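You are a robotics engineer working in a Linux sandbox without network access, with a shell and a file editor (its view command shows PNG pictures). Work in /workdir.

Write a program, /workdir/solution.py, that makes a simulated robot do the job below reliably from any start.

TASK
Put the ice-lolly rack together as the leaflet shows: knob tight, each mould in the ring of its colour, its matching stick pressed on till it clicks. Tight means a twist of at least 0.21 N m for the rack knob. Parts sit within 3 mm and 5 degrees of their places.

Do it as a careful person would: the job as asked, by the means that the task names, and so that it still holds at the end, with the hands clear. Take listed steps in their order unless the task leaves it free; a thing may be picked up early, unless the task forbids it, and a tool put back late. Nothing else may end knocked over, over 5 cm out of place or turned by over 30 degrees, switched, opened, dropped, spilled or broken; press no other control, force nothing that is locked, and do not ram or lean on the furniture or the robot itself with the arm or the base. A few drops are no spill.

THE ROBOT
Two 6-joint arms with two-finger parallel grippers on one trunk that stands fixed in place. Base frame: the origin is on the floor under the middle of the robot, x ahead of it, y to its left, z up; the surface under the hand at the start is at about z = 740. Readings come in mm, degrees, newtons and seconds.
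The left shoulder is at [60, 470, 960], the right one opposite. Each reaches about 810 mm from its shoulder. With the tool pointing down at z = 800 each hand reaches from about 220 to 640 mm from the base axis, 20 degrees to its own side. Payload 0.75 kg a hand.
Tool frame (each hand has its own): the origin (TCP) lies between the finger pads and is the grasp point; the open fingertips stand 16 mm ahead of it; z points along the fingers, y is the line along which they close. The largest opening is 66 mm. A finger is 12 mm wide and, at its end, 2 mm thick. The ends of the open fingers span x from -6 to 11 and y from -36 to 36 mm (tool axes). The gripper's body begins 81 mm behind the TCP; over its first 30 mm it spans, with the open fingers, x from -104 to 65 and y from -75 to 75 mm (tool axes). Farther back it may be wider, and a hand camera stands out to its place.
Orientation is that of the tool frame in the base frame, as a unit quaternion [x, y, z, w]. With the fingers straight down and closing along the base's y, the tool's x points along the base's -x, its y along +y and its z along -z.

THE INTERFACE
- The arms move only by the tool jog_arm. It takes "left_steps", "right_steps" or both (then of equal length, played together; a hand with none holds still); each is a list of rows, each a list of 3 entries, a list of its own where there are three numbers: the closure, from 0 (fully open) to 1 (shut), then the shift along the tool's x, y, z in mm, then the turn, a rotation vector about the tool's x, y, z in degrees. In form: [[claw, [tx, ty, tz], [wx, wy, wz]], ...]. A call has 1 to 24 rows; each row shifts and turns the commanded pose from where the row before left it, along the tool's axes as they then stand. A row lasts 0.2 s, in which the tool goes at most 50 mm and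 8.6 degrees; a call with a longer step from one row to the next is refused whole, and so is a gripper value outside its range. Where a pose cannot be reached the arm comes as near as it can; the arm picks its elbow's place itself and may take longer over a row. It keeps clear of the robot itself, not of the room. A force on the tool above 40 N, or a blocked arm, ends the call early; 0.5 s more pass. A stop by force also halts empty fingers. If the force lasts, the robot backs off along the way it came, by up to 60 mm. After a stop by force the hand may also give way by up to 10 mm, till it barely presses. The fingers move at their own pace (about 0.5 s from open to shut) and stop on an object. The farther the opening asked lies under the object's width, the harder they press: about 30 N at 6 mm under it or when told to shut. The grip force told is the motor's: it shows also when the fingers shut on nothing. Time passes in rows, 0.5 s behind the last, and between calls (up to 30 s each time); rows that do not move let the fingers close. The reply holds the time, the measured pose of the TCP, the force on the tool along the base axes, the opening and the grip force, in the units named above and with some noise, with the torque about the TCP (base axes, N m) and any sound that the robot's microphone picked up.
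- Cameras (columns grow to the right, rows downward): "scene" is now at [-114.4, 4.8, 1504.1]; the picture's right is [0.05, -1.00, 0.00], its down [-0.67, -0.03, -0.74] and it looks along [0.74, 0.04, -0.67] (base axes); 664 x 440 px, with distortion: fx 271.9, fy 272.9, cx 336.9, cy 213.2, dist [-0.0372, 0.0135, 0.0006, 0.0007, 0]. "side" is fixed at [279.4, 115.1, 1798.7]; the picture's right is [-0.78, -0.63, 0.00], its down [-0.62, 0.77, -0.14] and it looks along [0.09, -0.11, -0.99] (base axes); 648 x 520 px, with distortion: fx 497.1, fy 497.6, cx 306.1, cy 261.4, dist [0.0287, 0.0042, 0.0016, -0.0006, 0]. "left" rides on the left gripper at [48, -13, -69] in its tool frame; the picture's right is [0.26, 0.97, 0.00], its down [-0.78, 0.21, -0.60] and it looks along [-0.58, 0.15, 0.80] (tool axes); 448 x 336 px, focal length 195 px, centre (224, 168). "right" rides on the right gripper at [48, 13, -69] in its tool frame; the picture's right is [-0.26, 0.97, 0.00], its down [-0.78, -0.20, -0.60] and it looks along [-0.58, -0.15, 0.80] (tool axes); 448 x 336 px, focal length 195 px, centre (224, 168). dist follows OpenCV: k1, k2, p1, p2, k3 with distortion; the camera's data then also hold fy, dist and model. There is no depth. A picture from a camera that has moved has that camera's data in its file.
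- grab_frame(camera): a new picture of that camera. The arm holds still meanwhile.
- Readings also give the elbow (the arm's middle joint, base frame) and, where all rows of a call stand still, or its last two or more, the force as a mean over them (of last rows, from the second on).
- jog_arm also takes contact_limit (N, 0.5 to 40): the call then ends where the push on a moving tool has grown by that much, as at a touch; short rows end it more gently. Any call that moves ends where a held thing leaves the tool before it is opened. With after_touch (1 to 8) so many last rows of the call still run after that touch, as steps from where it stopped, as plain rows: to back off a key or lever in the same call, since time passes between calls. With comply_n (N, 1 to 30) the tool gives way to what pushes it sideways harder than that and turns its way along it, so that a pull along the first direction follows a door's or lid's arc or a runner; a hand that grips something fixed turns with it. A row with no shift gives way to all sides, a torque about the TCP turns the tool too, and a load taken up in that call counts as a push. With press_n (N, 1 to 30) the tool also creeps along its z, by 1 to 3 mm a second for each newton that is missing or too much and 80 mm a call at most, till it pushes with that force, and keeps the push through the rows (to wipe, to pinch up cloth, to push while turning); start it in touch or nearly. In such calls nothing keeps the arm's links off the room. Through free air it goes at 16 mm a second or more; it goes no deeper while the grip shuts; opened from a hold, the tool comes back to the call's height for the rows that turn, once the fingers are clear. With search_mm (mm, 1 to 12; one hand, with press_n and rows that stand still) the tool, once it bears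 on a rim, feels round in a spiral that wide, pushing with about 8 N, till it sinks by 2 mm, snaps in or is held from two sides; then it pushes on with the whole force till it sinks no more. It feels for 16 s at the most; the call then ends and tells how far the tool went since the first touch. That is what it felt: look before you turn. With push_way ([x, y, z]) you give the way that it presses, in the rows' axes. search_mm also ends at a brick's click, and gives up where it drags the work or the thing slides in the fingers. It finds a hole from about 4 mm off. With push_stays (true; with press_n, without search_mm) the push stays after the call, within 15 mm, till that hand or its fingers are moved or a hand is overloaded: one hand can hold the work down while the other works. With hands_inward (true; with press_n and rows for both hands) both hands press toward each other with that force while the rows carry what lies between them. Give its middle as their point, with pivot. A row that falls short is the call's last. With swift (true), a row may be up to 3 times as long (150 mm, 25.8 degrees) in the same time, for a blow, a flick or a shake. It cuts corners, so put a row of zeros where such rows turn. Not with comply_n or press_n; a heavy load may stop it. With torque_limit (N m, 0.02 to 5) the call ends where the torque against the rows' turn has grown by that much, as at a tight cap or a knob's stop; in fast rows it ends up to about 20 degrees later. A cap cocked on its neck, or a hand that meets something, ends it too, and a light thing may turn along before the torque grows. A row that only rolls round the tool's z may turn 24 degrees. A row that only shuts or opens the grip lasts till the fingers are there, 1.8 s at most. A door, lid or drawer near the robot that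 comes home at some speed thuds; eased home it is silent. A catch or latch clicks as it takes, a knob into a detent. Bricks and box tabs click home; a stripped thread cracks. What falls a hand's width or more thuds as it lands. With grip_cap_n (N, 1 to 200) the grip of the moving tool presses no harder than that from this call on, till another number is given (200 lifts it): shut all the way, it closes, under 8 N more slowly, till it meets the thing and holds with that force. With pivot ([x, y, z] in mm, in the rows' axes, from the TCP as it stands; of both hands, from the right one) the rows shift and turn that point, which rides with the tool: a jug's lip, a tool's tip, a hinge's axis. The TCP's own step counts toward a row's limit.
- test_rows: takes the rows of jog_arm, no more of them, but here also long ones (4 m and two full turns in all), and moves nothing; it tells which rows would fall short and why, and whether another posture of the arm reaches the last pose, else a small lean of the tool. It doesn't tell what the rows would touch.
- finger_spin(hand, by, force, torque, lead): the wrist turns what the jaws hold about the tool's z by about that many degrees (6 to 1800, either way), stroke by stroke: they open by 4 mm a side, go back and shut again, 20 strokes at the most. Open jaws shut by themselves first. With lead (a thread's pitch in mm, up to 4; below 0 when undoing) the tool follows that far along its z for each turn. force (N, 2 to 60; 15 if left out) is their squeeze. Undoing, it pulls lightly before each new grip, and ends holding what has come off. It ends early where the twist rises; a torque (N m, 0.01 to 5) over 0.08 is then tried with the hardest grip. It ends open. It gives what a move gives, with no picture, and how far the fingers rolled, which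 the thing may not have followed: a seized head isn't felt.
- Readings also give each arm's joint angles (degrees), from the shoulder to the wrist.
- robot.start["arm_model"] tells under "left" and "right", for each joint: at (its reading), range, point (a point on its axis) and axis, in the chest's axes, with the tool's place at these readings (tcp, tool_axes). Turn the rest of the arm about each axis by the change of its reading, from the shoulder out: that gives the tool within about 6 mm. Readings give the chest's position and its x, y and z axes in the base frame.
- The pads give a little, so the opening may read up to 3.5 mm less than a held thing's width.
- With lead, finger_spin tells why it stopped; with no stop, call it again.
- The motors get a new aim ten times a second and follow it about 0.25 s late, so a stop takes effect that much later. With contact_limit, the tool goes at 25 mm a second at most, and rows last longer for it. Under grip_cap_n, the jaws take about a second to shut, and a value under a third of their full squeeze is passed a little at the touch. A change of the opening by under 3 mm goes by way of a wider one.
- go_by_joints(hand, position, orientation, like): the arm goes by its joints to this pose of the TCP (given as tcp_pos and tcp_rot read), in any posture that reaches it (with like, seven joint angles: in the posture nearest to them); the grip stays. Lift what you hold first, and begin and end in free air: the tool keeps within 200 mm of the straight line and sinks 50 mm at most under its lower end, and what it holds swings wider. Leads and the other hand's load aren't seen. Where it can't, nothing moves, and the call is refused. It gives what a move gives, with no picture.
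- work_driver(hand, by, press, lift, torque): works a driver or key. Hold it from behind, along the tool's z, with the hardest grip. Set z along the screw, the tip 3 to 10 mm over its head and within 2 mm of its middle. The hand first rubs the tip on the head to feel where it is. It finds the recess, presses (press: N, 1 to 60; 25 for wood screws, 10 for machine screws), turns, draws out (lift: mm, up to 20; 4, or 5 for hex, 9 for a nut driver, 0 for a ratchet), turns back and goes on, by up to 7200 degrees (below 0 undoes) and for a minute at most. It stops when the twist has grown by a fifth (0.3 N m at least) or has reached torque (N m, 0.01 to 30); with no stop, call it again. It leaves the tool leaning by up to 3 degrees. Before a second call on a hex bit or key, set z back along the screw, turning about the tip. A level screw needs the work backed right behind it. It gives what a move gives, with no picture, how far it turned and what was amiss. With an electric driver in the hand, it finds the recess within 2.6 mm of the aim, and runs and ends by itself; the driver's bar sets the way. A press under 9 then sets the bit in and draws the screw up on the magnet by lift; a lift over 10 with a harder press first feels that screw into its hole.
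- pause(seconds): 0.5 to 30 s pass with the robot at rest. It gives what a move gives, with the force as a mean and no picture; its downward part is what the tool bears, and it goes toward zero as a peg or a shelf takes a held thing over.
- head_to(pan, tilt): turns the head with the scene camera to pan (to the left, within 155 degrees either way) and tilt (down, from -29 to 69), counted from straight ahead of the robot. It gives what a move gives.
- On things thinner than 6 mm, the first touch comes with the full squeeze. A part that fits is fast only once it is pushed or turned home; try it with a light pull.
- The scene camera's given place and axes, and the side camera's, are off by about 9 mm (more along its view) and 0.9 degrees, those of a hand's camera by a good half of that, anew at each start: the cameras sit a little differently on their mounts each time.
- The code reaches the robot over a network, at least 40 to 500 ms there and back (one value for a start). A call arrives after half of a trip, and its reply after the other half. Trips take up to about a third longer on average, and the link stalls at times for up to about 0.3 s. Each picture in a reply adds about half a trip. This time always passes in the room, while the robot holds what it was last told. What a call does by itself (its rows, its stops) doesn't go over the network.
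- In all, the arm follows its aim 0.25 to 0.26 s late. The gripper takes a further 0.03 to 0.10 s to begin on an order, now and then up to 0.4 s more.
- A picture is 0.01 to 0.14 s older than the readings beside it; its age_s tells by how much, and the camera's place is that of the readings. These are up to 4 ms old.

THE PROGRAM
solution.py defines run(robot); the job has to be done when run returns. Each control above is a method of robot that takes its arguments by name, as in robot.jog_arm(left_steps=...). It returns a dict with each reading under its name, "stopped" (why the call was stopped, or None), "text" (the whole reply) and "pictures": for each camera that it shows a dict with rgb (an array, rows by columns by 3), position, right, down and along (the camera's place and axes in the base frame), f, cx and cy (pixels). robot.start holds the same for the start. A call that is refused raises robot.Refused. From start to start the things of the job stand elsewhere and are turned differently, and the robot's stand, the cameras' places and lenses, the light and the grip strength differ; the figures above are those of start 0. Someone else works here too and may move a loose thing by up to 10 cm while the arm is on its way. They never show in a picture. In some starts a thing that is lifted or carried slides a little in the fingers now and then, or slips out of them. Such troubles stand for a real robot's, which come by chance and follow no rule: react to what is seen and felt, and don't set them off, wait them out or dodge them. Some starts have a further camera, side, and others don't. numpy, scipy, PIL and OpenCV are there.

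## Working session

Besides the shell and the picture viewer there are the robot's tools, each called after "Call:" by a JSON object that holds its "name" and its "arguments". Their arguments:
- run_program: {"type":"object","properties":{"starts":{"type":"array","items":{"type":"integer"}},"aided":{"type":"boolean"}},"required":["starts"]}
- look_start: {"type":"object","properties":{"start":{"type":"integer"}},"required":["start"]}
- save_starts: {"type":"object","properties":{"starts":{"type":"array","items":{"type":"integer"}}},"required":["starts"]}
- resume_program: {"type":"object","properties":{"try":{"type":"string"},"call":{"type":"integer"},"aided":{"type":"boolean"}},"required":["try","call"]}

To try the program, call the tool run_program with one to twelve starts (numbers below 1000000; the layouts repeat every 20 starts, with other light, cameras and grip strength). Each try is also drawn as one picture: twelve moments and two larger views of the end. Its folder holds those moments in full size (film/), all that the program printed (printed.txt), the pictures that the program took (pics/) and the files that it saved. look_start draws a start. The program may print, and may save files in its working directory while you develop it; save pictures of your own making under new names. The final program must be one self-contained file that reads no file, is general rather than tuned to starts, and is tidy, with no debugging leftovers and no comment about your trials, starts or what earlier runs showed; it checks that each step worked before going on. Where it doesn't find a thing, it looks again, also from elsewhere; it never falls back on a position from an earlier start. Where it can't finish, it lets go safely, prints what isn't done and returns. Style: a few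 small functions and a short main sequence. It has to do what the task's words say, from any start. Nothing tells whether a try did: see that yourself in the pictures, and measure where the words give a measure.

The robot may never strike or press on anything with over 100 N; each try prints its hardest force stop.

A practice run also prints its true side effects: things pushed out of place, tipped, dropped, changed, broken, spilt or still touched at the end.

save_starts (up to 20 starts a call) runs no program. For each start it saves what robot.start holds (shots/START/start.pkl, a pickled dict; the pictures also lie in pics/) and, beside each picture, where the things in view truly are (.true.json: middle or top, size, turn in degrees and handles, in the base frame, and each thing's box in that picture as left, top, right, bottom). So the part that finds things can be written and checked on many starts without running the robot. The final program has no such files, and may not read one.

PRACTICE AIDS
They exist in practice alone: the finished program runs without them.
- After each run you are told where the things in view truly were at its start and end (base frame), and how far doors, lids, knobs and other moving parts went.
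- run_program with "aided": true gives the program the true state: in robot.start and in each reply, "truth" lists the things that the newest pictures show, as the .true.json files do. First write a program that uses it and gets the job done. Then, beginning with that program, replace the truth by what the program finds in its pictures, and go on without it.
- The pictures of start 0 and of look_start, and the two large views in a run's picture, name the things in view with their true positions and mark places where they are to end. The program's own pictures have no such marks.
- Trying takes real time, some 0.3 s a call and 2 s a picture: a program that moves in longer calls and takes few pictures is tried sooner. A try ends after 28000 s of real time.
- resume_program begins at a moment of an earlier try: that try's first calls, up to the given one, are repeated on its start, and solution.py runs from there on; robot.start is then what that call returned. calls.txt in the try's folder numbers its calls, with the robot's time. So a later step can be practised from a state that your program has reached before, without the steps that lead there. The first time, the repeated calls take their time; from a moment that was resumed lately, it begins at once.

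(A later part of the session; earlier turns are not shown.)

View /workdir/v/m0.png

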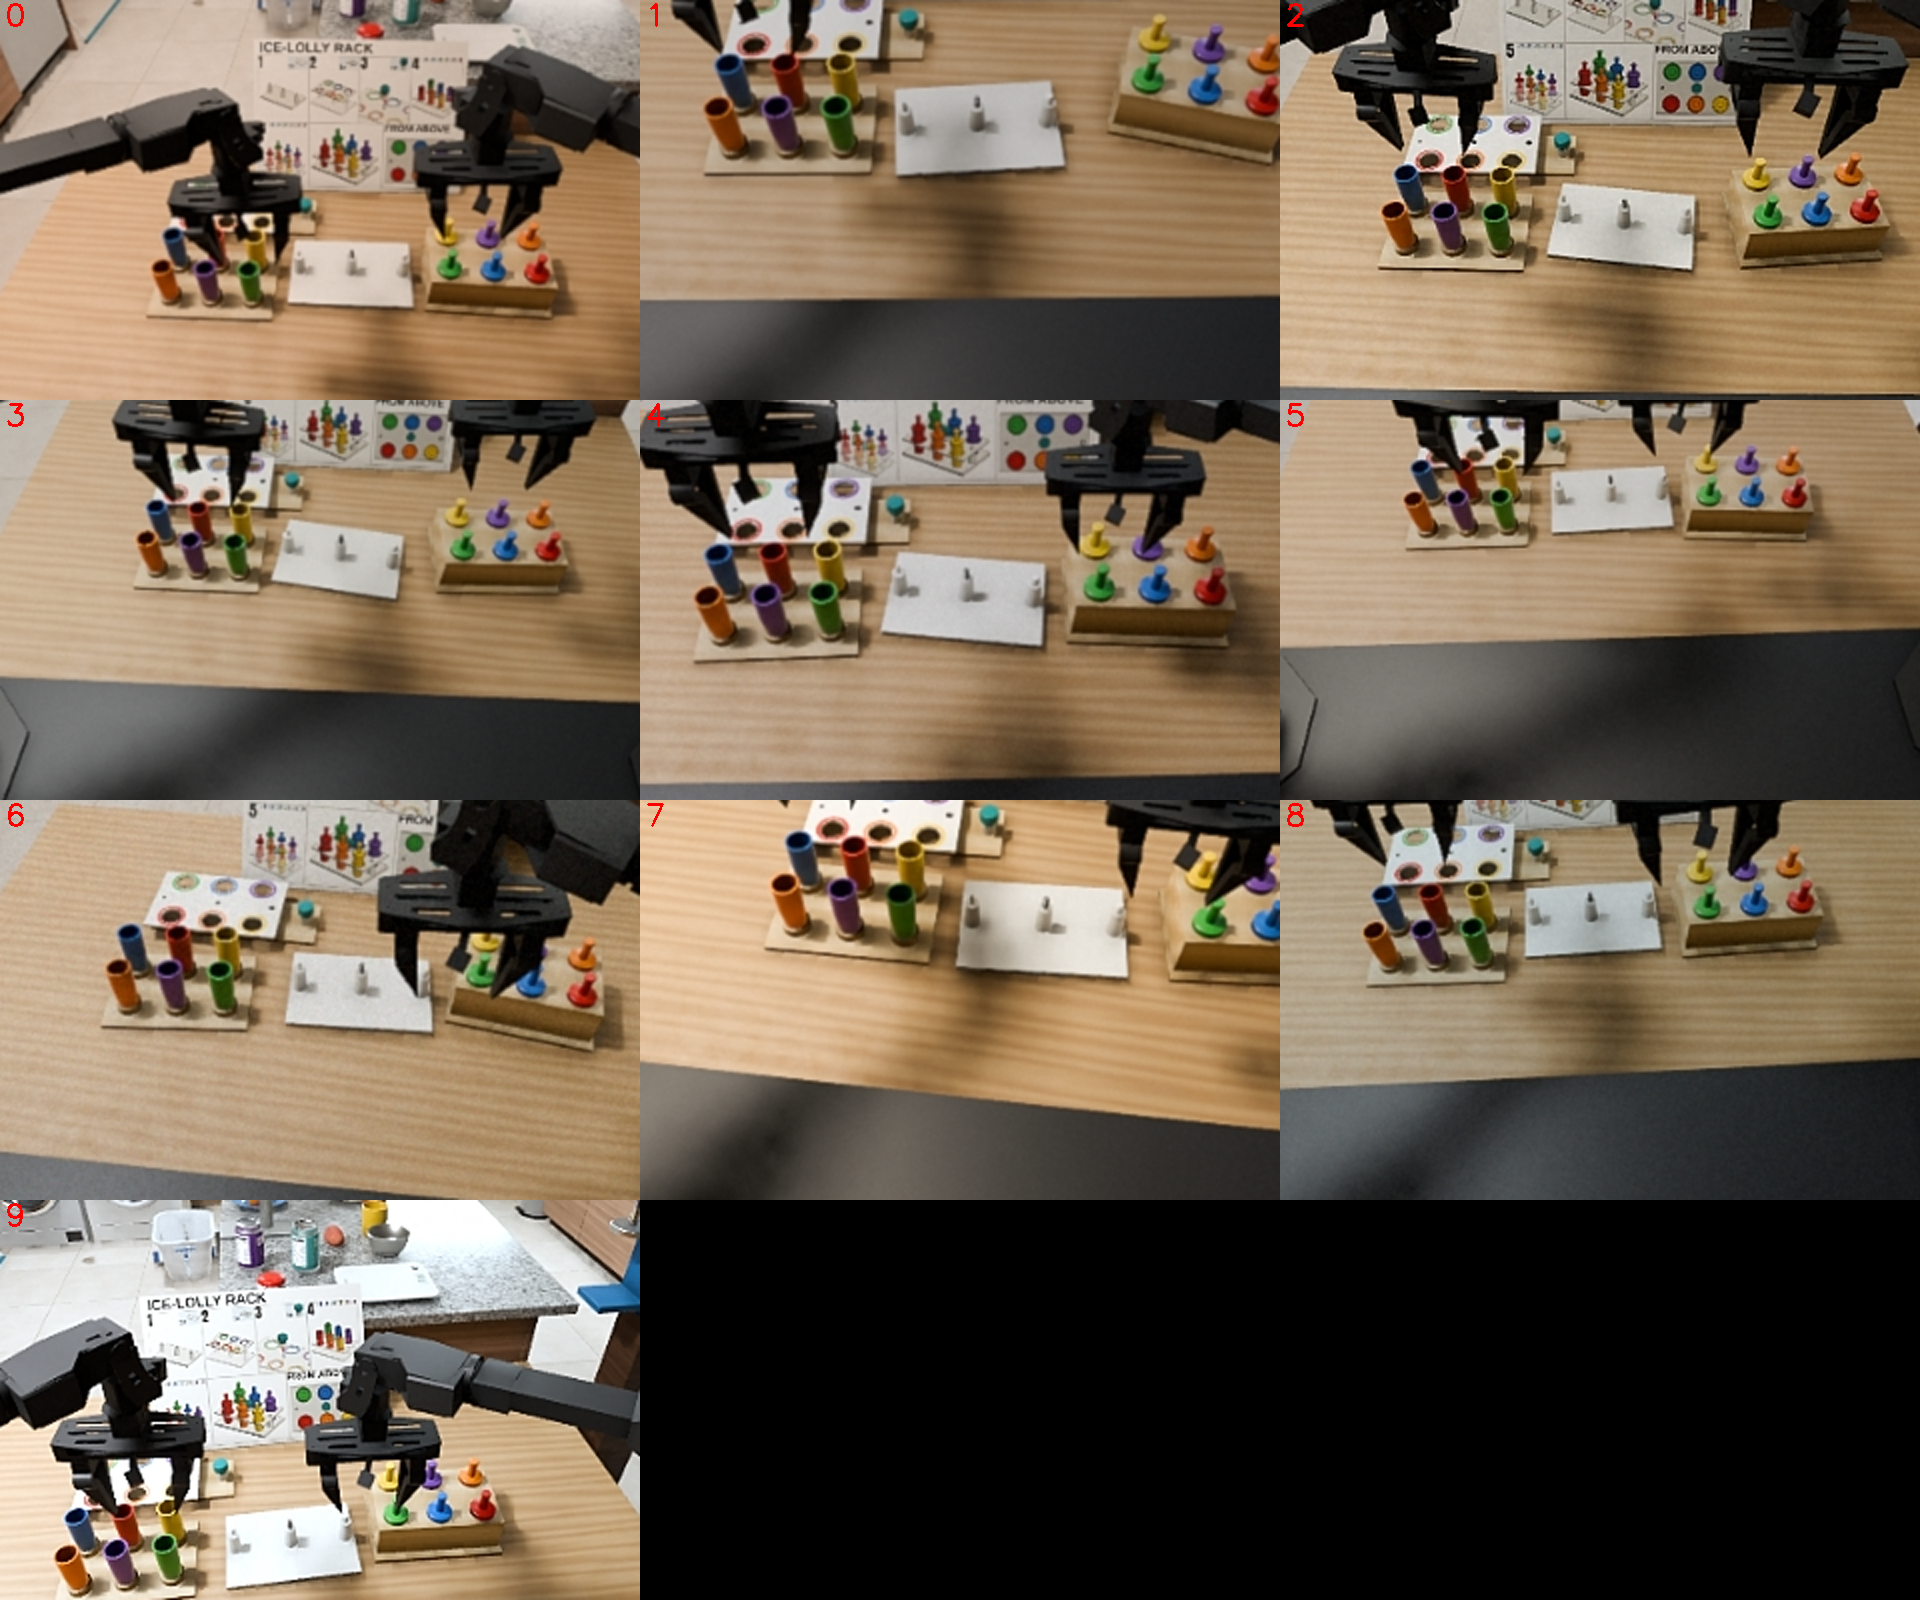

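View /workdir/v/m1.png

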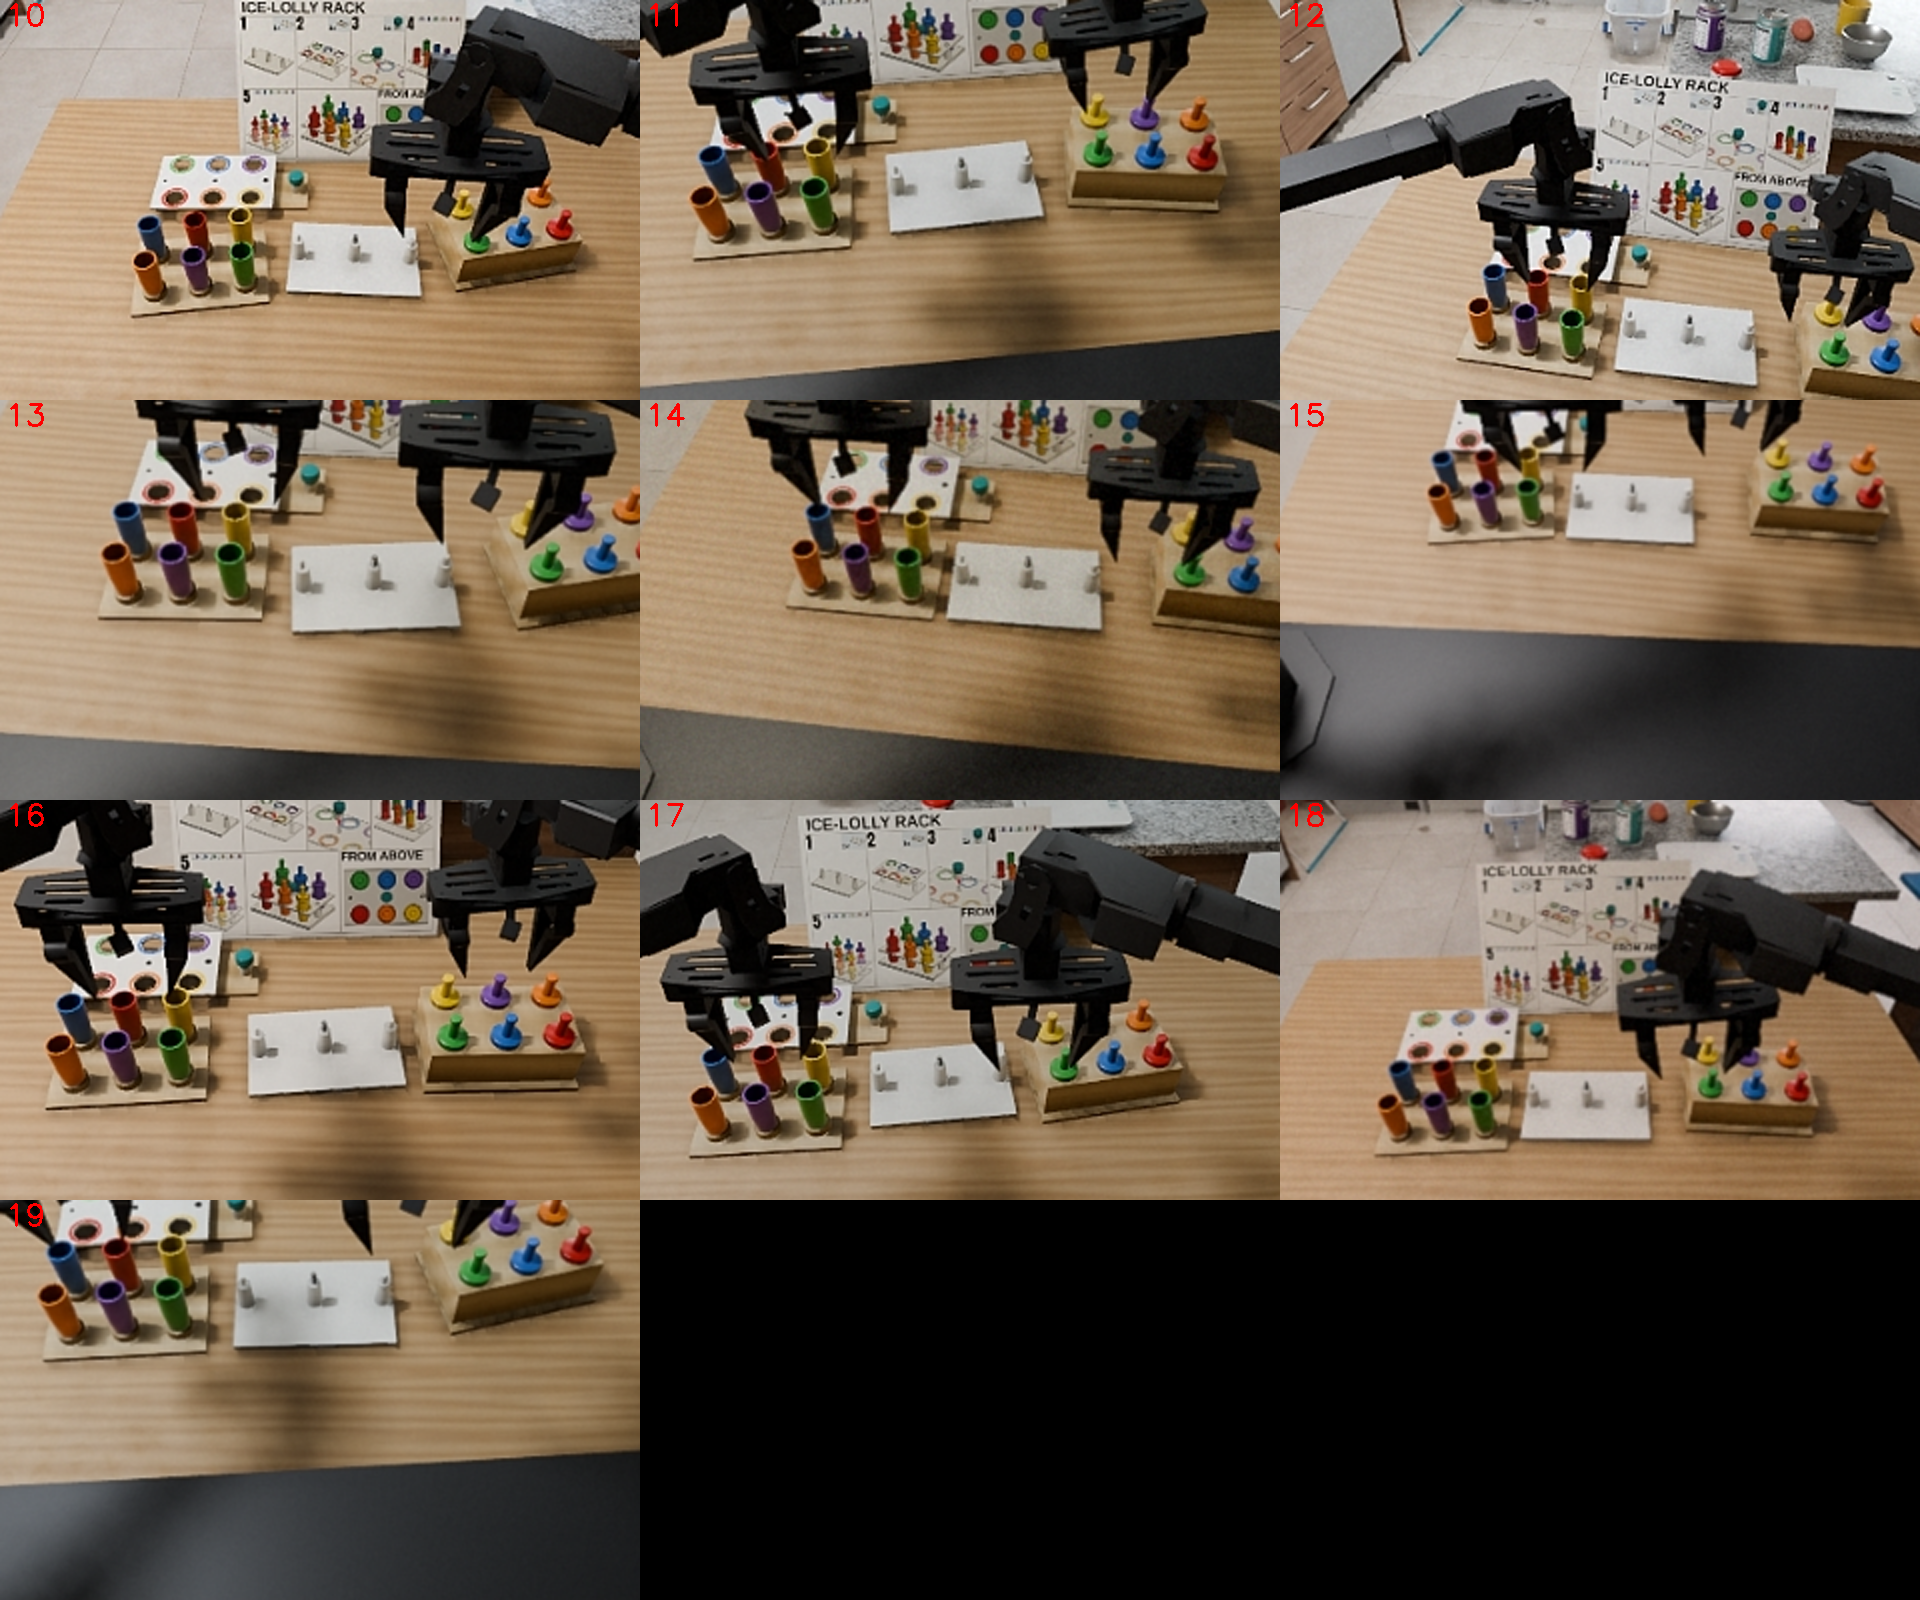

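```bash
cd /workdir; cat > solution.py <<'EOF'
import numpy as np, pickle, os, time
from scipy.spatial.transform import Rotation as Rot
LOG=[]
def down(yaw, lean=0):
    return Rot.from_euler('z',yaw,degrees=True)*Rot.from_quat([0,1,0,0])*Rot.from_euler('y',lean,degrees=True)
class Arm:
    def __init__(s,robot,h):
        s.r=robot;s.h=h;s.last=robot.start;s.claw=0
        s.p=np.array(s.last[h+'_tcp_pos']);s.R=Rot.from_quat(s.last[h+'_tcp_rot'])
    def go(s,p,R,**kw):
        p=np.array(p,float)
        rv=(s.R.inv()*R).as_rotvec(degrees=True)
        n=int(max(1,np.ceil(np.linalg.norm(p-s.p)/30),np.ceil(np.linalg.norm(rv)/8)))
        rows=[];Rc=s.R
        for i in range(n):
            rows.append([s.claw,list(map(float,Rc.inv().apply((p-s.p)/n))),list(map(float,rv/n))])
            Rc=Rc*Rot.from_rotvec(rv/n,degrees=True)
        for i in range(0,n,24):
            t=time.time()
            o=s.r.jog_arm(**{s.h+'_steps':rows[i:i+24]},**kw)
        s.p=p;s.R=R;s.last=o
        LOG.append(('jog',s.h,p,R.as_quat(),o))
        print(s.h,'cmd',p,'err',np.round(np.array(o[s.h+'_tcp_pos'])-p,1),np.round((Rot.from_quat(o[s.h+'_tcp_rot'])*R.inv()).as_rotvec(degrees=True),1),'F',o[s.h+'_wrist_force'],o['stopped'],list(o.get('pictures',{})),o['clock'],round(time.time()-t,2))
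        return o
def grab(robot,c):
    t=time.time()
    o=robot.grab_frame(camera=c);LOG.append(('grab',c,o));print('grab',c,o.get('clock'),round(time.time()-t,2));return o
def run(robot):
    print(os.getcwd(),os.listdir('.'))
    L=Arm(robot,'left');R=Arm(robot,'right')
    o=R.go([330,-400,1000],down(0)); print(o['text']); print(o.keys())
    o=L.go([330,400,1000],down(0))
    o=robot.head_to(pan=0,tilt=48);print(o['text'])
    o=grab(robot,'scene');print(o['text'],o.keys());grab(robot,'side')
    L.go([400,230,950],down(0));grab(robot,'left')
    L.go([560,230,900],down(0));grab(robot,'left')
    L.go([627,230,900],down(-90));grab(robot,'left')
    L.go([627,230,850],down(-90));grab(robot,'left')
    L.go([627,150,850],down(-90));grab(robot,'left')
    L.go([627,110,830],down(-90));grab(robot,'left')
    L.go([627,110,900],down(-90))
    L.go([490,60,900],down(-90));grab(robot,'left')
    L.go([490,0,850],down(-90));grab(robot,'left')
    L.go([440,0,850],down(0));grab(robot,'left')
    L.go([440,0,900],down(0))
    L.go([427,230,900],down(0));grab(robot,'left')
    L.go([427,230,865],down(0));grab(robot,'left')
    for d in [1,1,1,1,1,1,-1,-1,-1,-1,-1,-1,-1,-1]:
        L.go(L.p+[d,0,0],L.R)
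    for c in [0.3,0.6,1.0]:
        L.claw=c;L.go(L.p,L.R);o=L.go(L.p,L.R);print(o['left_grip_width']);grab(robot,'left')
    R.go([420,-235,950],down(0));grab(robot,'right')
    R.go([449,-233,890],down(0));grab(robot,'right')
    pickle.dump(LOG,open('log.pkl','wb'))
EOF
```

```text
(no output)
```

Call:
{"name": "run_program", "arguments": {"starts": [0], "aided": true}}

```text
start 0: the program ran to its end; ended at 51 s after 56 calls; force stops 0; side effects: none; picture: runs/002_start0/film.png
truly, at the start (base frame, mm): lolly stand middle [490.0, -4.0, 774.0], turned -91.0 degrees; lolly rack plate middle [627.0, 230.0, 770.0], turned -90.0 degrees; red lolly mould middle [497.0, 230.0, 789.0], turned 180.0 degrees; orange lolly mould middle [427.0, 300.0, 789.0], turned 180.0 degrees; yellow lolly mould middle [497.0, 160.0, 789.0], turned 180.0 degrees; green lolly mould middle [427.0, 160.0, 789.0], turned 180.0 degrees; blue lolly mould middle [497.0, 300.0, 789.0], turned 180.0 degrees; purple lolly mould middle [427.0, 230.0, 789.0], turned 180.0 degrees; rack knob middle [627.0, 85.0, 767.0], turned 180.0 degrees; red lolly stick middle [446.0, -303.0, 807.0], turned 177.0 degrees; orange lolly stick middle [516.0, -307.0, 807.0], turned 177.0 degrees; yellow lolly stick middle [522.0, -167.0, 807.0], turned 177.0 degrees; green lolly stick middle [452.0, -163.0, 807.0], turned 177.0 degrees; blue lolly stick middle [449.0, -233.0, 807.0], turned 177.0 degrees; purple lolly stick middle [519.0, -237.0, 807.0], turned 177.0 degrees; mould board middle [462.0, 230.0, 750.0], turned -90.0 degrees
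truly, at the end (base frame, mm): lolly stand middle [490.0, -4.0, 774.0], turned -91.0 degrees; lolly rack plate middle [627.0, 230.0, 770.0], turned -90.0 degrees; red lolly mould middle [497.0, 230.0, 789.0], turned 180.0 degrees; orange lolly mould middle [427.0, 300.0, 789.0], turned 180.0 degrees; yellow lolly mould middle [497.0, 160.0, 789.0], turned 180.0 degrees; green lolly mould middle [427.0, 160.0, 789.0], turned 180.0 degrees; blue lolly mould middle [497.0, 300.0, 789.0], turned 180.0 degrees; purple lolly mould middle [427.0, 230.0, 789.0], turned 180.0 degrees; rack knob middle [627.0, 85.0, 767.0], turned 180.0 degrees; red lolly stick middle [446.0, -303.0, 807.0], turned 177.0 degrees; orange lolly stick middle [516.0, -307.0, 807.0], turned 177.0 degrees; yellow lolly stick middle [522.0, -167.0, 807.0], turned 177.0 degrees; green lolly stick middle [452.0, -163.0, 807.0], turned 177.0 degrees; blue lolly stick middle [449.0, -233.0, 807.0], turned 177.0 degrees; purple lolly stick middle [519.0, -237.0, 807.0], turned 177.0 degrees; stick block middle [484.0, -235.0, 774.0], turned -93.0 degrees
rr [-89.1   6.5  12.2] [-1.4 -0.7 37.7] F [1.7, -2.5, 5.9] None [] 29.0 1.25
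grab left None 0.97
left cmd [428. 230. 865.] err [-90.3   6.9  11.1] [-1.3 -0.7 37.7] F [-0.5, -1.3, 5.2] None [] 30.0 0.95
left cmd [429. 230. 865.] err [-90.5   7.9  11. ] [-1.3 -0.7 37.7] F [-0.1, -0.6, 4.2] None [] 30.9 0.9
left cmd [430. 230. 865.] err [-90.7   9.   10.7] [-1.3 -0.7 37.7] F [0.5, -1.7, 5.0] None [] 31.7 1.77
left cmd [431. 230. 865.] err [-91.5   9.5  10.5] [-1.2 -0.6 37.7] F [-1.2, 0.2, 4.8] None [] 32.6 0.86
left cmd [432. 230. 865.] err [-91.9  10.4   9.9] [-1.2 -0.6 37.7] F [-3.6, 0.5, 4.2] None [] 33.4 0.84
left cmd [433. 230. 865.] err [-92.2  11.5   9.6] [-1.2 -0.6 37.7] F [-4.0, 1.3, 2.2] None [] 34.3 1.08
left cmd [432. 230. 865.] err [-91.2  11.6   9.5] [-1.2 -0.5 37.7] F [1.4, -0.9, 4.4] None [] 35.1 1.19
left cmd [431. 230. 865.] err [-90.2  11.7   9.4] [-1.2 -0.5 37.7] F [-0.4, 1.0, 3.7] None [] 36.0 1.14
left cmd [430. 230. 865.] err [-89.8  11.1   9.3] [-1.2 -0.5 37.6] F [0.1, 1.1, 3.7] None [] 36.9 1.77
left cmd [429. 230. 865.] err [-89.5  10.2   9.2] [-1.2 -0.5 37.6] F [0.3, 0.5, 3.9] None [] 37.7 1.0
left cmd [428. 230. 865.] err [-89.    9.3   8.8] [-1.2 -0.5 37.6] F [-0.7, 0.5, 4.6] None [] 38.5 1.11
left cmd [427. 230. 865.] err [-88.3   9.    8.7] [-1.2 -0.5 37.6] F [1.1, 0.7, 2.5] None [] 39.4 0.95
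left cmd [426. 230. 865.] err [-88.8   7.7   8.5] [-1.2 -0.5 37.6] F [2.8, -0.3, 3.4] None [] 40.2 0.86
left cmd [425. 230. 865.] err [-88.2   7.5   8.4] [-1.  -0.5 37.6] F [2.2, -1.4, 2.3] None [] 41.1 1.02
left cmd [425. 230. 865.] err [-88.7   7.4   8.3] [-1.  -0.5 37.6] F [3.9, -1.7, 3.0] None [] 42.1 2.11
left cmd [425. 230. 865.] err [-88.8   7.5   8.1] [-1.  -0.5 37.6] F [4.0, -1.8, 3.2] None [] 43.0 1.16
45.9
grab left None 0.96
left cmd [425. 230. 865.] err [-89.    7.5   8. ] [-1.  -0.5 37.6] F [0.6, 0.3, 1.6] None [] 44.2 1.51
left cmd [425. 230. 865.] err [-89.1   7.5   7.9] [-1.  -0.5 37.6] F [1.0, 0.2, 1.4] None [] 45.1 0.85
26.0
grab left None 0.94
left cmd [425. 230. 865.] err [-89.2   7.5   7.8] [-1.  -0.5 37.6] F [-0.7, 0.7, 1.7] None [] 46.4 1.0
left cmd [425. 230. 865.] err [-89.2   7.5   7.8] [-0.9 -0.5 37.6] F [-0.4, 0.8, 2.2] None [] 47.2 1.88
0.0
grab left None 0.88
right cmd [ 420. -235.  950.] err [-0.1 -0.3  3. ] [ 0.3 -0.2  0. ] F [-12.8, -9.5, -3.8] None [] 49.6 2.35
grab right None 0.92
right cmd [ 449. -233.  890.] err [-2.8  0.7  3.8] [0.2 0.3 0. ] F [-12.1, -7.1, -0.1] None [] 51.1 1.82
grab right None 0.88
```

```bash
cd /workdir; ls runs/002_start0 runs/002_start0/*/; head -c 7000 runs/002_start0/printed.txt; head -20 runs/002_start0/calls.txt
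```

```text
runs/002_start0:
calls.txt
film
film.png
log.pkl
pics
printed.txt
solution.py

runs/002_start0/film/:
00_0s.png
01_6s.png
02_6s.png
03_13s.png
04_20s.png
05_25s.png
06_25s.png
07_31s.png
08_36s.png
09_41s.png
10_46s.png
11_51s.png

runs/002_start0/pics/:
000_left.json
000_left.png
000_right.json
000_right.png
000_scene.json
000_scene.png
000_side.json
000_side.png
005_scene.json
005_scene.png
006_side.json
006_side.png
008_left.json
008_left.png
010_left.json
010_left.png
013_left.json
013_left.png
015_left.json
015_left.png
017_left.json
017_left.png
019_left.json
019_left.png
023_left.json
023_left.png
025_left.json
025_left.png
027_left.json
027_left.png
031_left.json
031_left.png
033_left.json
033_left.png
053_left.json
053_left.png
056_left.json
056_left.png
060_left.json
060_left.png
062_right.json
062_right.png
064_right.json
064_right.png
/workdir/runs/002_start0 ['.link', 'solution.py', 'printed.txt', 'pics']
right cmd [ 330. -400. 1000.] err [ 1.5  2.5 -2.9] [0.1 0.8 0.1] F [12.4, 4.0, 3.7] None [] 2.5 2.91
clock: 2.5
left_tcp_pos: [328.9, 130.7, 988.7]
left_tcp_rot: [0.0, 1.0, 0.005, -0.004]
left_wrist_force: [-1.5, 0.9, -0.1]
left_ft_torque: [0.05, -0.08, 0.05]
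left_grip_width: 66.1
left_grip_force: 0.0
left_joint angles: [51.6, 15.8, 0.0, 82.6, 0.1, 82.4, 51.5]
left_elbow: [146.0, 361.0, 1232.0]
right_tcp_pos: [331.5, -397.5, 997.1]
right_tcp_rot: [-0.001, 1.0, 0.001, -0.007]
right_wrist_force: [12.4, 4.0, 3.7]
right_ft_torque: [-0.14, 0.32, -0.03]
right_grip_width: 66.1
right_grip_force: 0.0
right_joint angles: [14.7, -12.8, 0.0, 116.1, 0.3, 77.5, 14.5]
right_elbow: [52.0, -471.9, 1266.0]
right joints allow a turn about the tool's z of: [160.0, -190.0]
chest position: [-0.0, -0.0, 960.1]
chest axes: [[1.0, 0.0, 0.0], [0.0, 1.0, 0.0], [0.0, 0.0, 1.0]]
head pan, tilt: [2.9, 42.4]
dict_keys(['stopped', 'text', 'clock', 'left_tcp_pos', 'left_tcp_rot', 'left_wrist_force', 'left_ft_torque', 'left_grip_width', 'left_grip_force', 'left_joint angles', 'left_elbow', 'right_tcp_pos', 'right_tcp_rot', 'right_wrist_force', 'right_ft_torque', 'right_grip_width', 'right_grip_force', 'right_joint angles', 'right_elbow', "right joints allow a turn about the tool's z of", 'chest position', 'chest axes', 'head pan, tilt', 'truth', 'pictures'])
left cmd [ 330.  400. 1000.] err [ 1.9 -2.5 -2.8] [-0.3  0.3  0.1] F [11.4, -3.5, 0.4] None [] 4.9 2.24
clock: 6.1
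left_tcp_pos: [331.8, 398.6, 997.2]
left_tcp_rot: [-0.002, 1.0, -0.003, -0.004]
left_wrist_force: [11.7, -3.7, 0.1]
left_ft_torque: [-0.01, -0.3, 0.06]
left_grip_width: 66.1
left_grip_force: 0.0
left_joint angles: [14.4, -13.1, 0.0, 116.4, 0.4, 77.1, 14.5]
left_elbow: [50.1, 472.0, 1266.1]
right_tcp_pos: [331.3, -398.7, 996.8]
right_tcp_rot: [0.0, 1.0, 0.002, -0.006]
right_wrist_force: [9.7, 3.3, 1.3]
right_ft_torque: [-0.14, 0.25, 0.01]
right_grip_width: 66.1
right_grip_force: 0.1
right_joint angles: [14.4, -12.9, 0.0, 116.3, 0.4, 77.3, 14.3]
right_elbow: [50.9, -472.0, 1266.0]
chest position: [-0.0, -0.0, 960.1]
chest axes: [[1.0, 0.0, 0.0], [0.0, 1.0, 0.0], [0.0, 0.0, 1.0]]
head pan, tilt: [0.0, 47.9]
grab scene None 2.73
taken dict_keys(['stopped', 'text', 'taken', 'truth', 'pictures'])
grab side None 1.44
left cmd [400. 230. 950.] err [-2.   0.8  3.1] [-0.5 -0.1  0.1] F [-10.8, 9.0, -3.0] None [] 8.7 2.7
grab left None 1.07
left cmd [560. 230. 900.] err [-2.8 -0.8  1.8] [-0.3  0.2  0.2] F [-19.8, 9.5, -3.1] None [] 10.8 2.21
grab left None 1.14
left cmd [627. 230. 900.] err [-28.4  -2.6   6.5] [-1.  -0.3 37.8] F [-3.8, 0.8, 2.0] None [] 13.2 2.76
grab left None 1.77
left cmd [627. 230. 850.] err [-32.6  -0.3  -6.2] [ 0.3  1.2 37.8] F [1.9, -1.3, -0.6] None [] 14.6 1.42
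grab left None 0.99
left cmd [627. 150. 850.] err [-18.7  69.1   6.9] [-1.3 -0.8 37.6] F [1.4, 0.1, 1.3] None [] 15.9 1.47
grab left None 1.02
left cmd [627. 110. 830.] err [-21.7 109.6  21.5] [-0.7  0.2 37.6] F [2.0, -0.3, 2.6] None [] 16.9 1.2
grab left None 0.97
left cmd [627. 110. 900.] err [-24.4 110.8 -46.6] [-0.1  0.6 37.6] F [4.5, -1.3, -0.1] None [] 17.9 1.04
left cmd [490.  60. 900.] err [ 36.2  37.1 -44. ] [-0.2  0.2 37.4] F [5.2, -4.8, 0.1] None [] 19.6 1.72
grab left None 1.58
left cmd [490.   0. 850.] err [36.8 96.   8.2] [-0.3  0.2 37.5] F [-7.1, 6.0, 1.4] None [] 20.6 1.04
grab left None 0.89
left cmd [440.   0. 850.] err [ 46.   67.4 -12.6] [ 1.4  0.8 37.1] F [8.6, -7.8, -4.7] None [] 23.9 3.77
grab left None 1.03
left cmd [440.   0. 900.] err [ 46.3  66.5 -12.8] [ 1.   0.6 37.6] F [-1.5, 0.9, -4.8] None [] 25.3 1.37
left cmd [427. 230. 900.] err [-90.6   7.3  -0.3] [ 0.2  0.4 37.7] F [10.5, -8.8, -0.7] None [] 27.7 3.83
grab left None 1.17
left cmd [427. 230. 865.] err [-89.1   6.5  12.2] [-1.4 -0.7 37.7] F [1.7, -2.5, 5.9] None [] 29.0 1.25
grab left None 0.97
left cmd [428. 230. 865.] err [-90.3   6.9  11.1] [-1.3 -0.7 37.7] F [-0.5, -1.3, 5.2] None [] 30.0 0.95
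left cmd [429. 230. 865.] err [-90.5   7.9  11. ] [-1.3 -0.7 37.7] F [-0.1, -0.6, 4.2] None [] 30.9 0.9
left cmd [430. 230. 865.] err [-90.7   9.   10.7] [-1.3 -0.7 37.7] F [0.5, -1.7, 5.0] None [] 31.7 1.77
left cmd [431. 230. 865.] err [-91.5   9.5  10.5] [-1.2 -0.6 37.7] F [-1.2, 0.2, 4.8] None [] 32.6 0.86
left cmd [432. 230. 865.] err [-91.9  10.4   9.9] [-1.2 -0.6 37.7] F [-3.6, 0.5, 4.2] None [] 33.4 0.84
left cmd [433. 230. 865.] err [-92.2  11.5   9.6] [-1.2 -0.6 37.7] F [-4.0, 1.3, 2.2] None [] 34.3 1.08
left cmd [432. 230. 865.] err [-91.2  11.6   9.5] [-1.2 -0.5 37.7] F [1.4, -0.9, 4.4] None [] 35.1 1.19
left cmd [431. 230. 865.] err [-90.2  11.7   9.4] [-1.2 -0.5 37.7] F [-0.4, 1.0, 3.7] None [] 36.0 1.14
left cmd [430. 230. 865.] err [-89.8  11.1   9.3] [-1.2 -0.5 37.6] F [0.1, 1.1, 3.7] None [] 36.9 1.77
left cmd [429. 230. 865.] err [-89.5  10.2   9.2] [-1.2 -0.5 37.6] F [0.3, 0.5, 3.9] None [] 37.7 1.0
left cmd [428. 230. 865.] err [-89.    9.3   8.8] [-1.2 -0.5 37.6] F [-0.7, 0.5, 4.6] None [] 38.5 1.11
left cmd [427. 230. 865.] err [-88.3   9.    8.7] [-1.2 -0.5 37.6] F [1.1, 0.7, 2.5] None [] 39.4 0.95
left cmd [426. 230. 865.] err [-88.8   7.7   8.5] [-1.2 -0.5 37.6] F [2.8, -0.3, 3.4] None [] 40.2 0.86
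left cmd [425. 230. 865.] err [-88.2   7.5   8.4] [-1.  -0.5 37.6] F [2.2, -1.4, 2.3] None [] 41.1 1.02
left cmd [425. 230. 865.] err [-88.7   7.4   8.3] [-1.  -0.5 37.6] F [3.9, -1.7, 3.0] None [] 42.1 2.11
left cmd [425. 230. 865.] err [-88.8   7.5   8.1] [-1.  -0.5 37.6] F [4.0, -1.8, 3.2] None [] 43.0 1.16
45.9
grab left None 0.96
left cmd [425. 230. 865.] err [-89.    7.5   8. ] [-1.  -0.5 37.6] F [0.6, 0.3, 1.6] None [] 44.2 1.51
left cmd [425. 230. 865.] err [-89.1   7.5   7.9] [-1.  -0.5 37.6] F [1.0, 0.2, 1.4] None [] 45.1 0.85
26.0
grab left None 0.94
left cmd [425. 230. 865.] err [-89.2   7.5   7.8] [-1.  -0.5 37.6] F [-0.7, 0.7, 1.7] None [] 46.4 1.0
left cmd [425. 230. 865.] err [-89.2   7.5   7.8] [-0.9 -0.5 37.6] F [-0.4, 0.8, 2.2] None [] 47.2 1.88
0.0
grab left None 0.88
right cmd [ 420. -235.  950.] err [-0.1 -0.3  3. ] [ 0.3 -0.2  0. ] F [-12.8, -9.5, -3.8] None [] 49.6 2.35
grab right None 0.92
right cmd [ 449. -233.  890.] err [-2.8  0.7  3.8] [0.2 0.3 0. ] F [-12.1, -7.1, -0.1] None [] 51.1 1.82
grab right None 0.88
1 2.5 s jog_arm
2 4.9 s jog_arm
3 6.1 s head_to
4 6.3 s grab_frame
5 6.5 s grab_frame
6 8.7 s jog_arm
7 8.8 s grab_frame
8 10.8 s jog_arm
9 10.9 s grab_frame
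10 13.2 s jog_arm
11 13.3 s grab_frame
12 14.6 s jog_arm
13 14.7 s grab_frame
14 15.9 s jog_arm
15 16.0 s grab_frame
16 16.9 s jog_arm
17 17.0 s grab_frame
18 17.9 s jog_arm
19 19.6 s jog_arm
20 19.7 s grab_frame
```

```bash
cd /workdir; python3 -c "
import pickle
L=pickle.load(open('runs/002_start0/log.pkl','rb'))
for e in L:
    if e[0]=='jog':
        t=e[-1]['text'].split('\n')
        x=[l for l in t if not l.startswith(('left_','right_','chest','head','clock'))]
        print(e[2],e[-1]['left_joint angles'],x)
" | head -20 | cut -c1-900; python3 -c "
import cv2,numpy as np,glob
fs=sorted(glob.glob('/workdir/runs/002_start0/pics/0[0-9][0-9]_left.png'))[1:]+sorted(glob.glob('/workdir/runs/002_start0/pics/0[0-9][0-9]_right.png'))[1:]
ims=[cv2.imread(f) for f in fs]
for i,f in zip(ims,fs): cv2.putText(i,f[-13:-4],(5,20),0,0.6,(0,255,255),2)
cv2.imwrite('/workdir/v/a.png',np.vstack([np.hstack(ims[i*4:i*4+4]) for i in range(4)]))
"
```

```text
[ 330. -400. 1000.] [51.6, 15.8, 0.0, 82.6, 0.1, 82.4, 51.5] ["right joints allow a turn about the tool's z of: [160.0, -190.0]"]
[ 330.  400. 1000.] [14.7, -13.0, 0.0, 116.3, 0.4, 77.0, 14.6] ["left joints allow a turn about the tool's z of: [190.0, -160.0]"]
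[400. 230. 950.] [35.1, 13.1, 0.0, 93.6, 0.3, 73.0, 35.1] ["left joints allow a turn about the tool's z of: [210.0, -140.0]"]
[560. 230. 900.] [25.7, 44.9, 0.0, 50.6, 0.4, 84.5, 25.8] ["left joints allow a turn about the tool's z of: [200.0, -150.0]"]
[627. 230. 900.] [24.1, 63.2, 0.0, 14.4, 0.5, 101.5, -28.1] ['left hand out of reach, approached as far as the arm can: row 8 (row 8: joint 2 at its end (1 is at the shoulder); short by 7.0 mm and 8.0 degrees)', "left joints allow a turn about the tool's z of: [140.0, -200.0]"]
[627. 230. 850.] [24.0, 60.2, 0.0, 32.5, 0.5, 88.4, -28.3] ["left joints allow a turn about the tool's z of: [140.0, -200.0]"]
[627. 150. 850.] [24.5, 68.5, 0.0, 13.5, 0.5, 96.6, -28.0] ['left hand out of reach, approached as far as the arm can: row 1 (row 1: joint 2 at its end (1 is at the shoulder); short by 13.0 mm and 0.0 degrees)', "left joints allow a turn about the tool's z of: [140.0, -200.0]"]
[627. 110. 830.] [24.5, 68.8, 0.0, 13.9, 0.5, 97.0, -27.9] ['left hand out of reach, approached as far as the arm can: row 1 (row 1: joint 2 at its end (1 is at the shoulder); short by 21.0 mm and 0.0 degrees)', "left joints allow a turn about the tool's z of: [140.0, -200.0]"]
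[627. 110. 900.] [24.5, 68.7, 0.0, 13.7, 0.5, 98.0, -27.9] ['left hand out of reach, approached as far as the arm can: row 1 (row 1: joint 2 at its end (1 is at the shoulder); short by 12.0 mm and 0.0 degrees)', "left joints allow a turn about the tool's z of: [140.0, -200.0]"]
[490.  60. 900.] [38.6, 65.9, 0.0, 18.9, 0.3, 95.3, -14.0] ["left joints allow a turn about the tool's z of: [160.0, -180.0]"]
[490.   0. 850.] [38.6, 67.8, 0.0, 14.6, 0.3, 97.5, -13.9] ['left hand out of reach, approached as far as the arm can: row 1 (row 1: joint 2 at its end (1 is at the shoulder); short by 22.0 mm and 0.0 degrees)', "left joints allow a turn about the tool's z of: [160.0, -180.0]"]
[440.   0. 850.] [43.4, 61.5, 0.0, 31.1, 0.0, 89.0, 80.4] ["left joints allow a turn about the tool's z of: [250.0, -90.0]"]
[440.   0. 900.] [43.4, 63.6, 0.0, 17.3, 0.0, 100.3, 81.0] ["left joints allow a turn about the tool's z of: [250.0, -90.0]"]
[427. 230. 900.] [40.1, 8.3, 0.0, 111.5, 0.2, 60.6, 77.6] ["left joints allow a turn about the tool's z of: [250.0, -90.0]"]
[427. 230. 865.] [39.9, 9.7, 0.0, 114.5, 0.2, 54.3, 77.5] ["left joints allow a turn about the tool's z of: [250.0, -90.0]"]
[428. 230. 865.] [39.9, 9.9, 0.0, 114.5, 0.2, 54.2, 77.5] ["left joints allow a turn about the tool's z of: [250.0, -90.0]"]
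[429. 230. 865.] [39.7, 9.9, 0.0, 114.5, 0.2, 54.2, 77.3] ["left joints allow a turn about the tool's z of: [250.0, -90.0]"]
[430. 230. 865.] [39.5, 9.9, 0.0, 114.6, 0.2, 54.2, 77.0] ["left joints allow a turn about the tool's z of: [250.0, -90.0]"]
[431. 230. 865.] [39.4, 9.9, 0.0, 114.6, 0.2, 54.1, 76.9] ["left joints allow a turn about the tool's z of: [250.0, -90.0]"]
[432. 230. 865.] [39.3, 10.0, 0.0, 114.6, 0.2, 54.1, 76.7] ["left joints allow a turn about the tool's z of: [250.0, -100.0]"]
```

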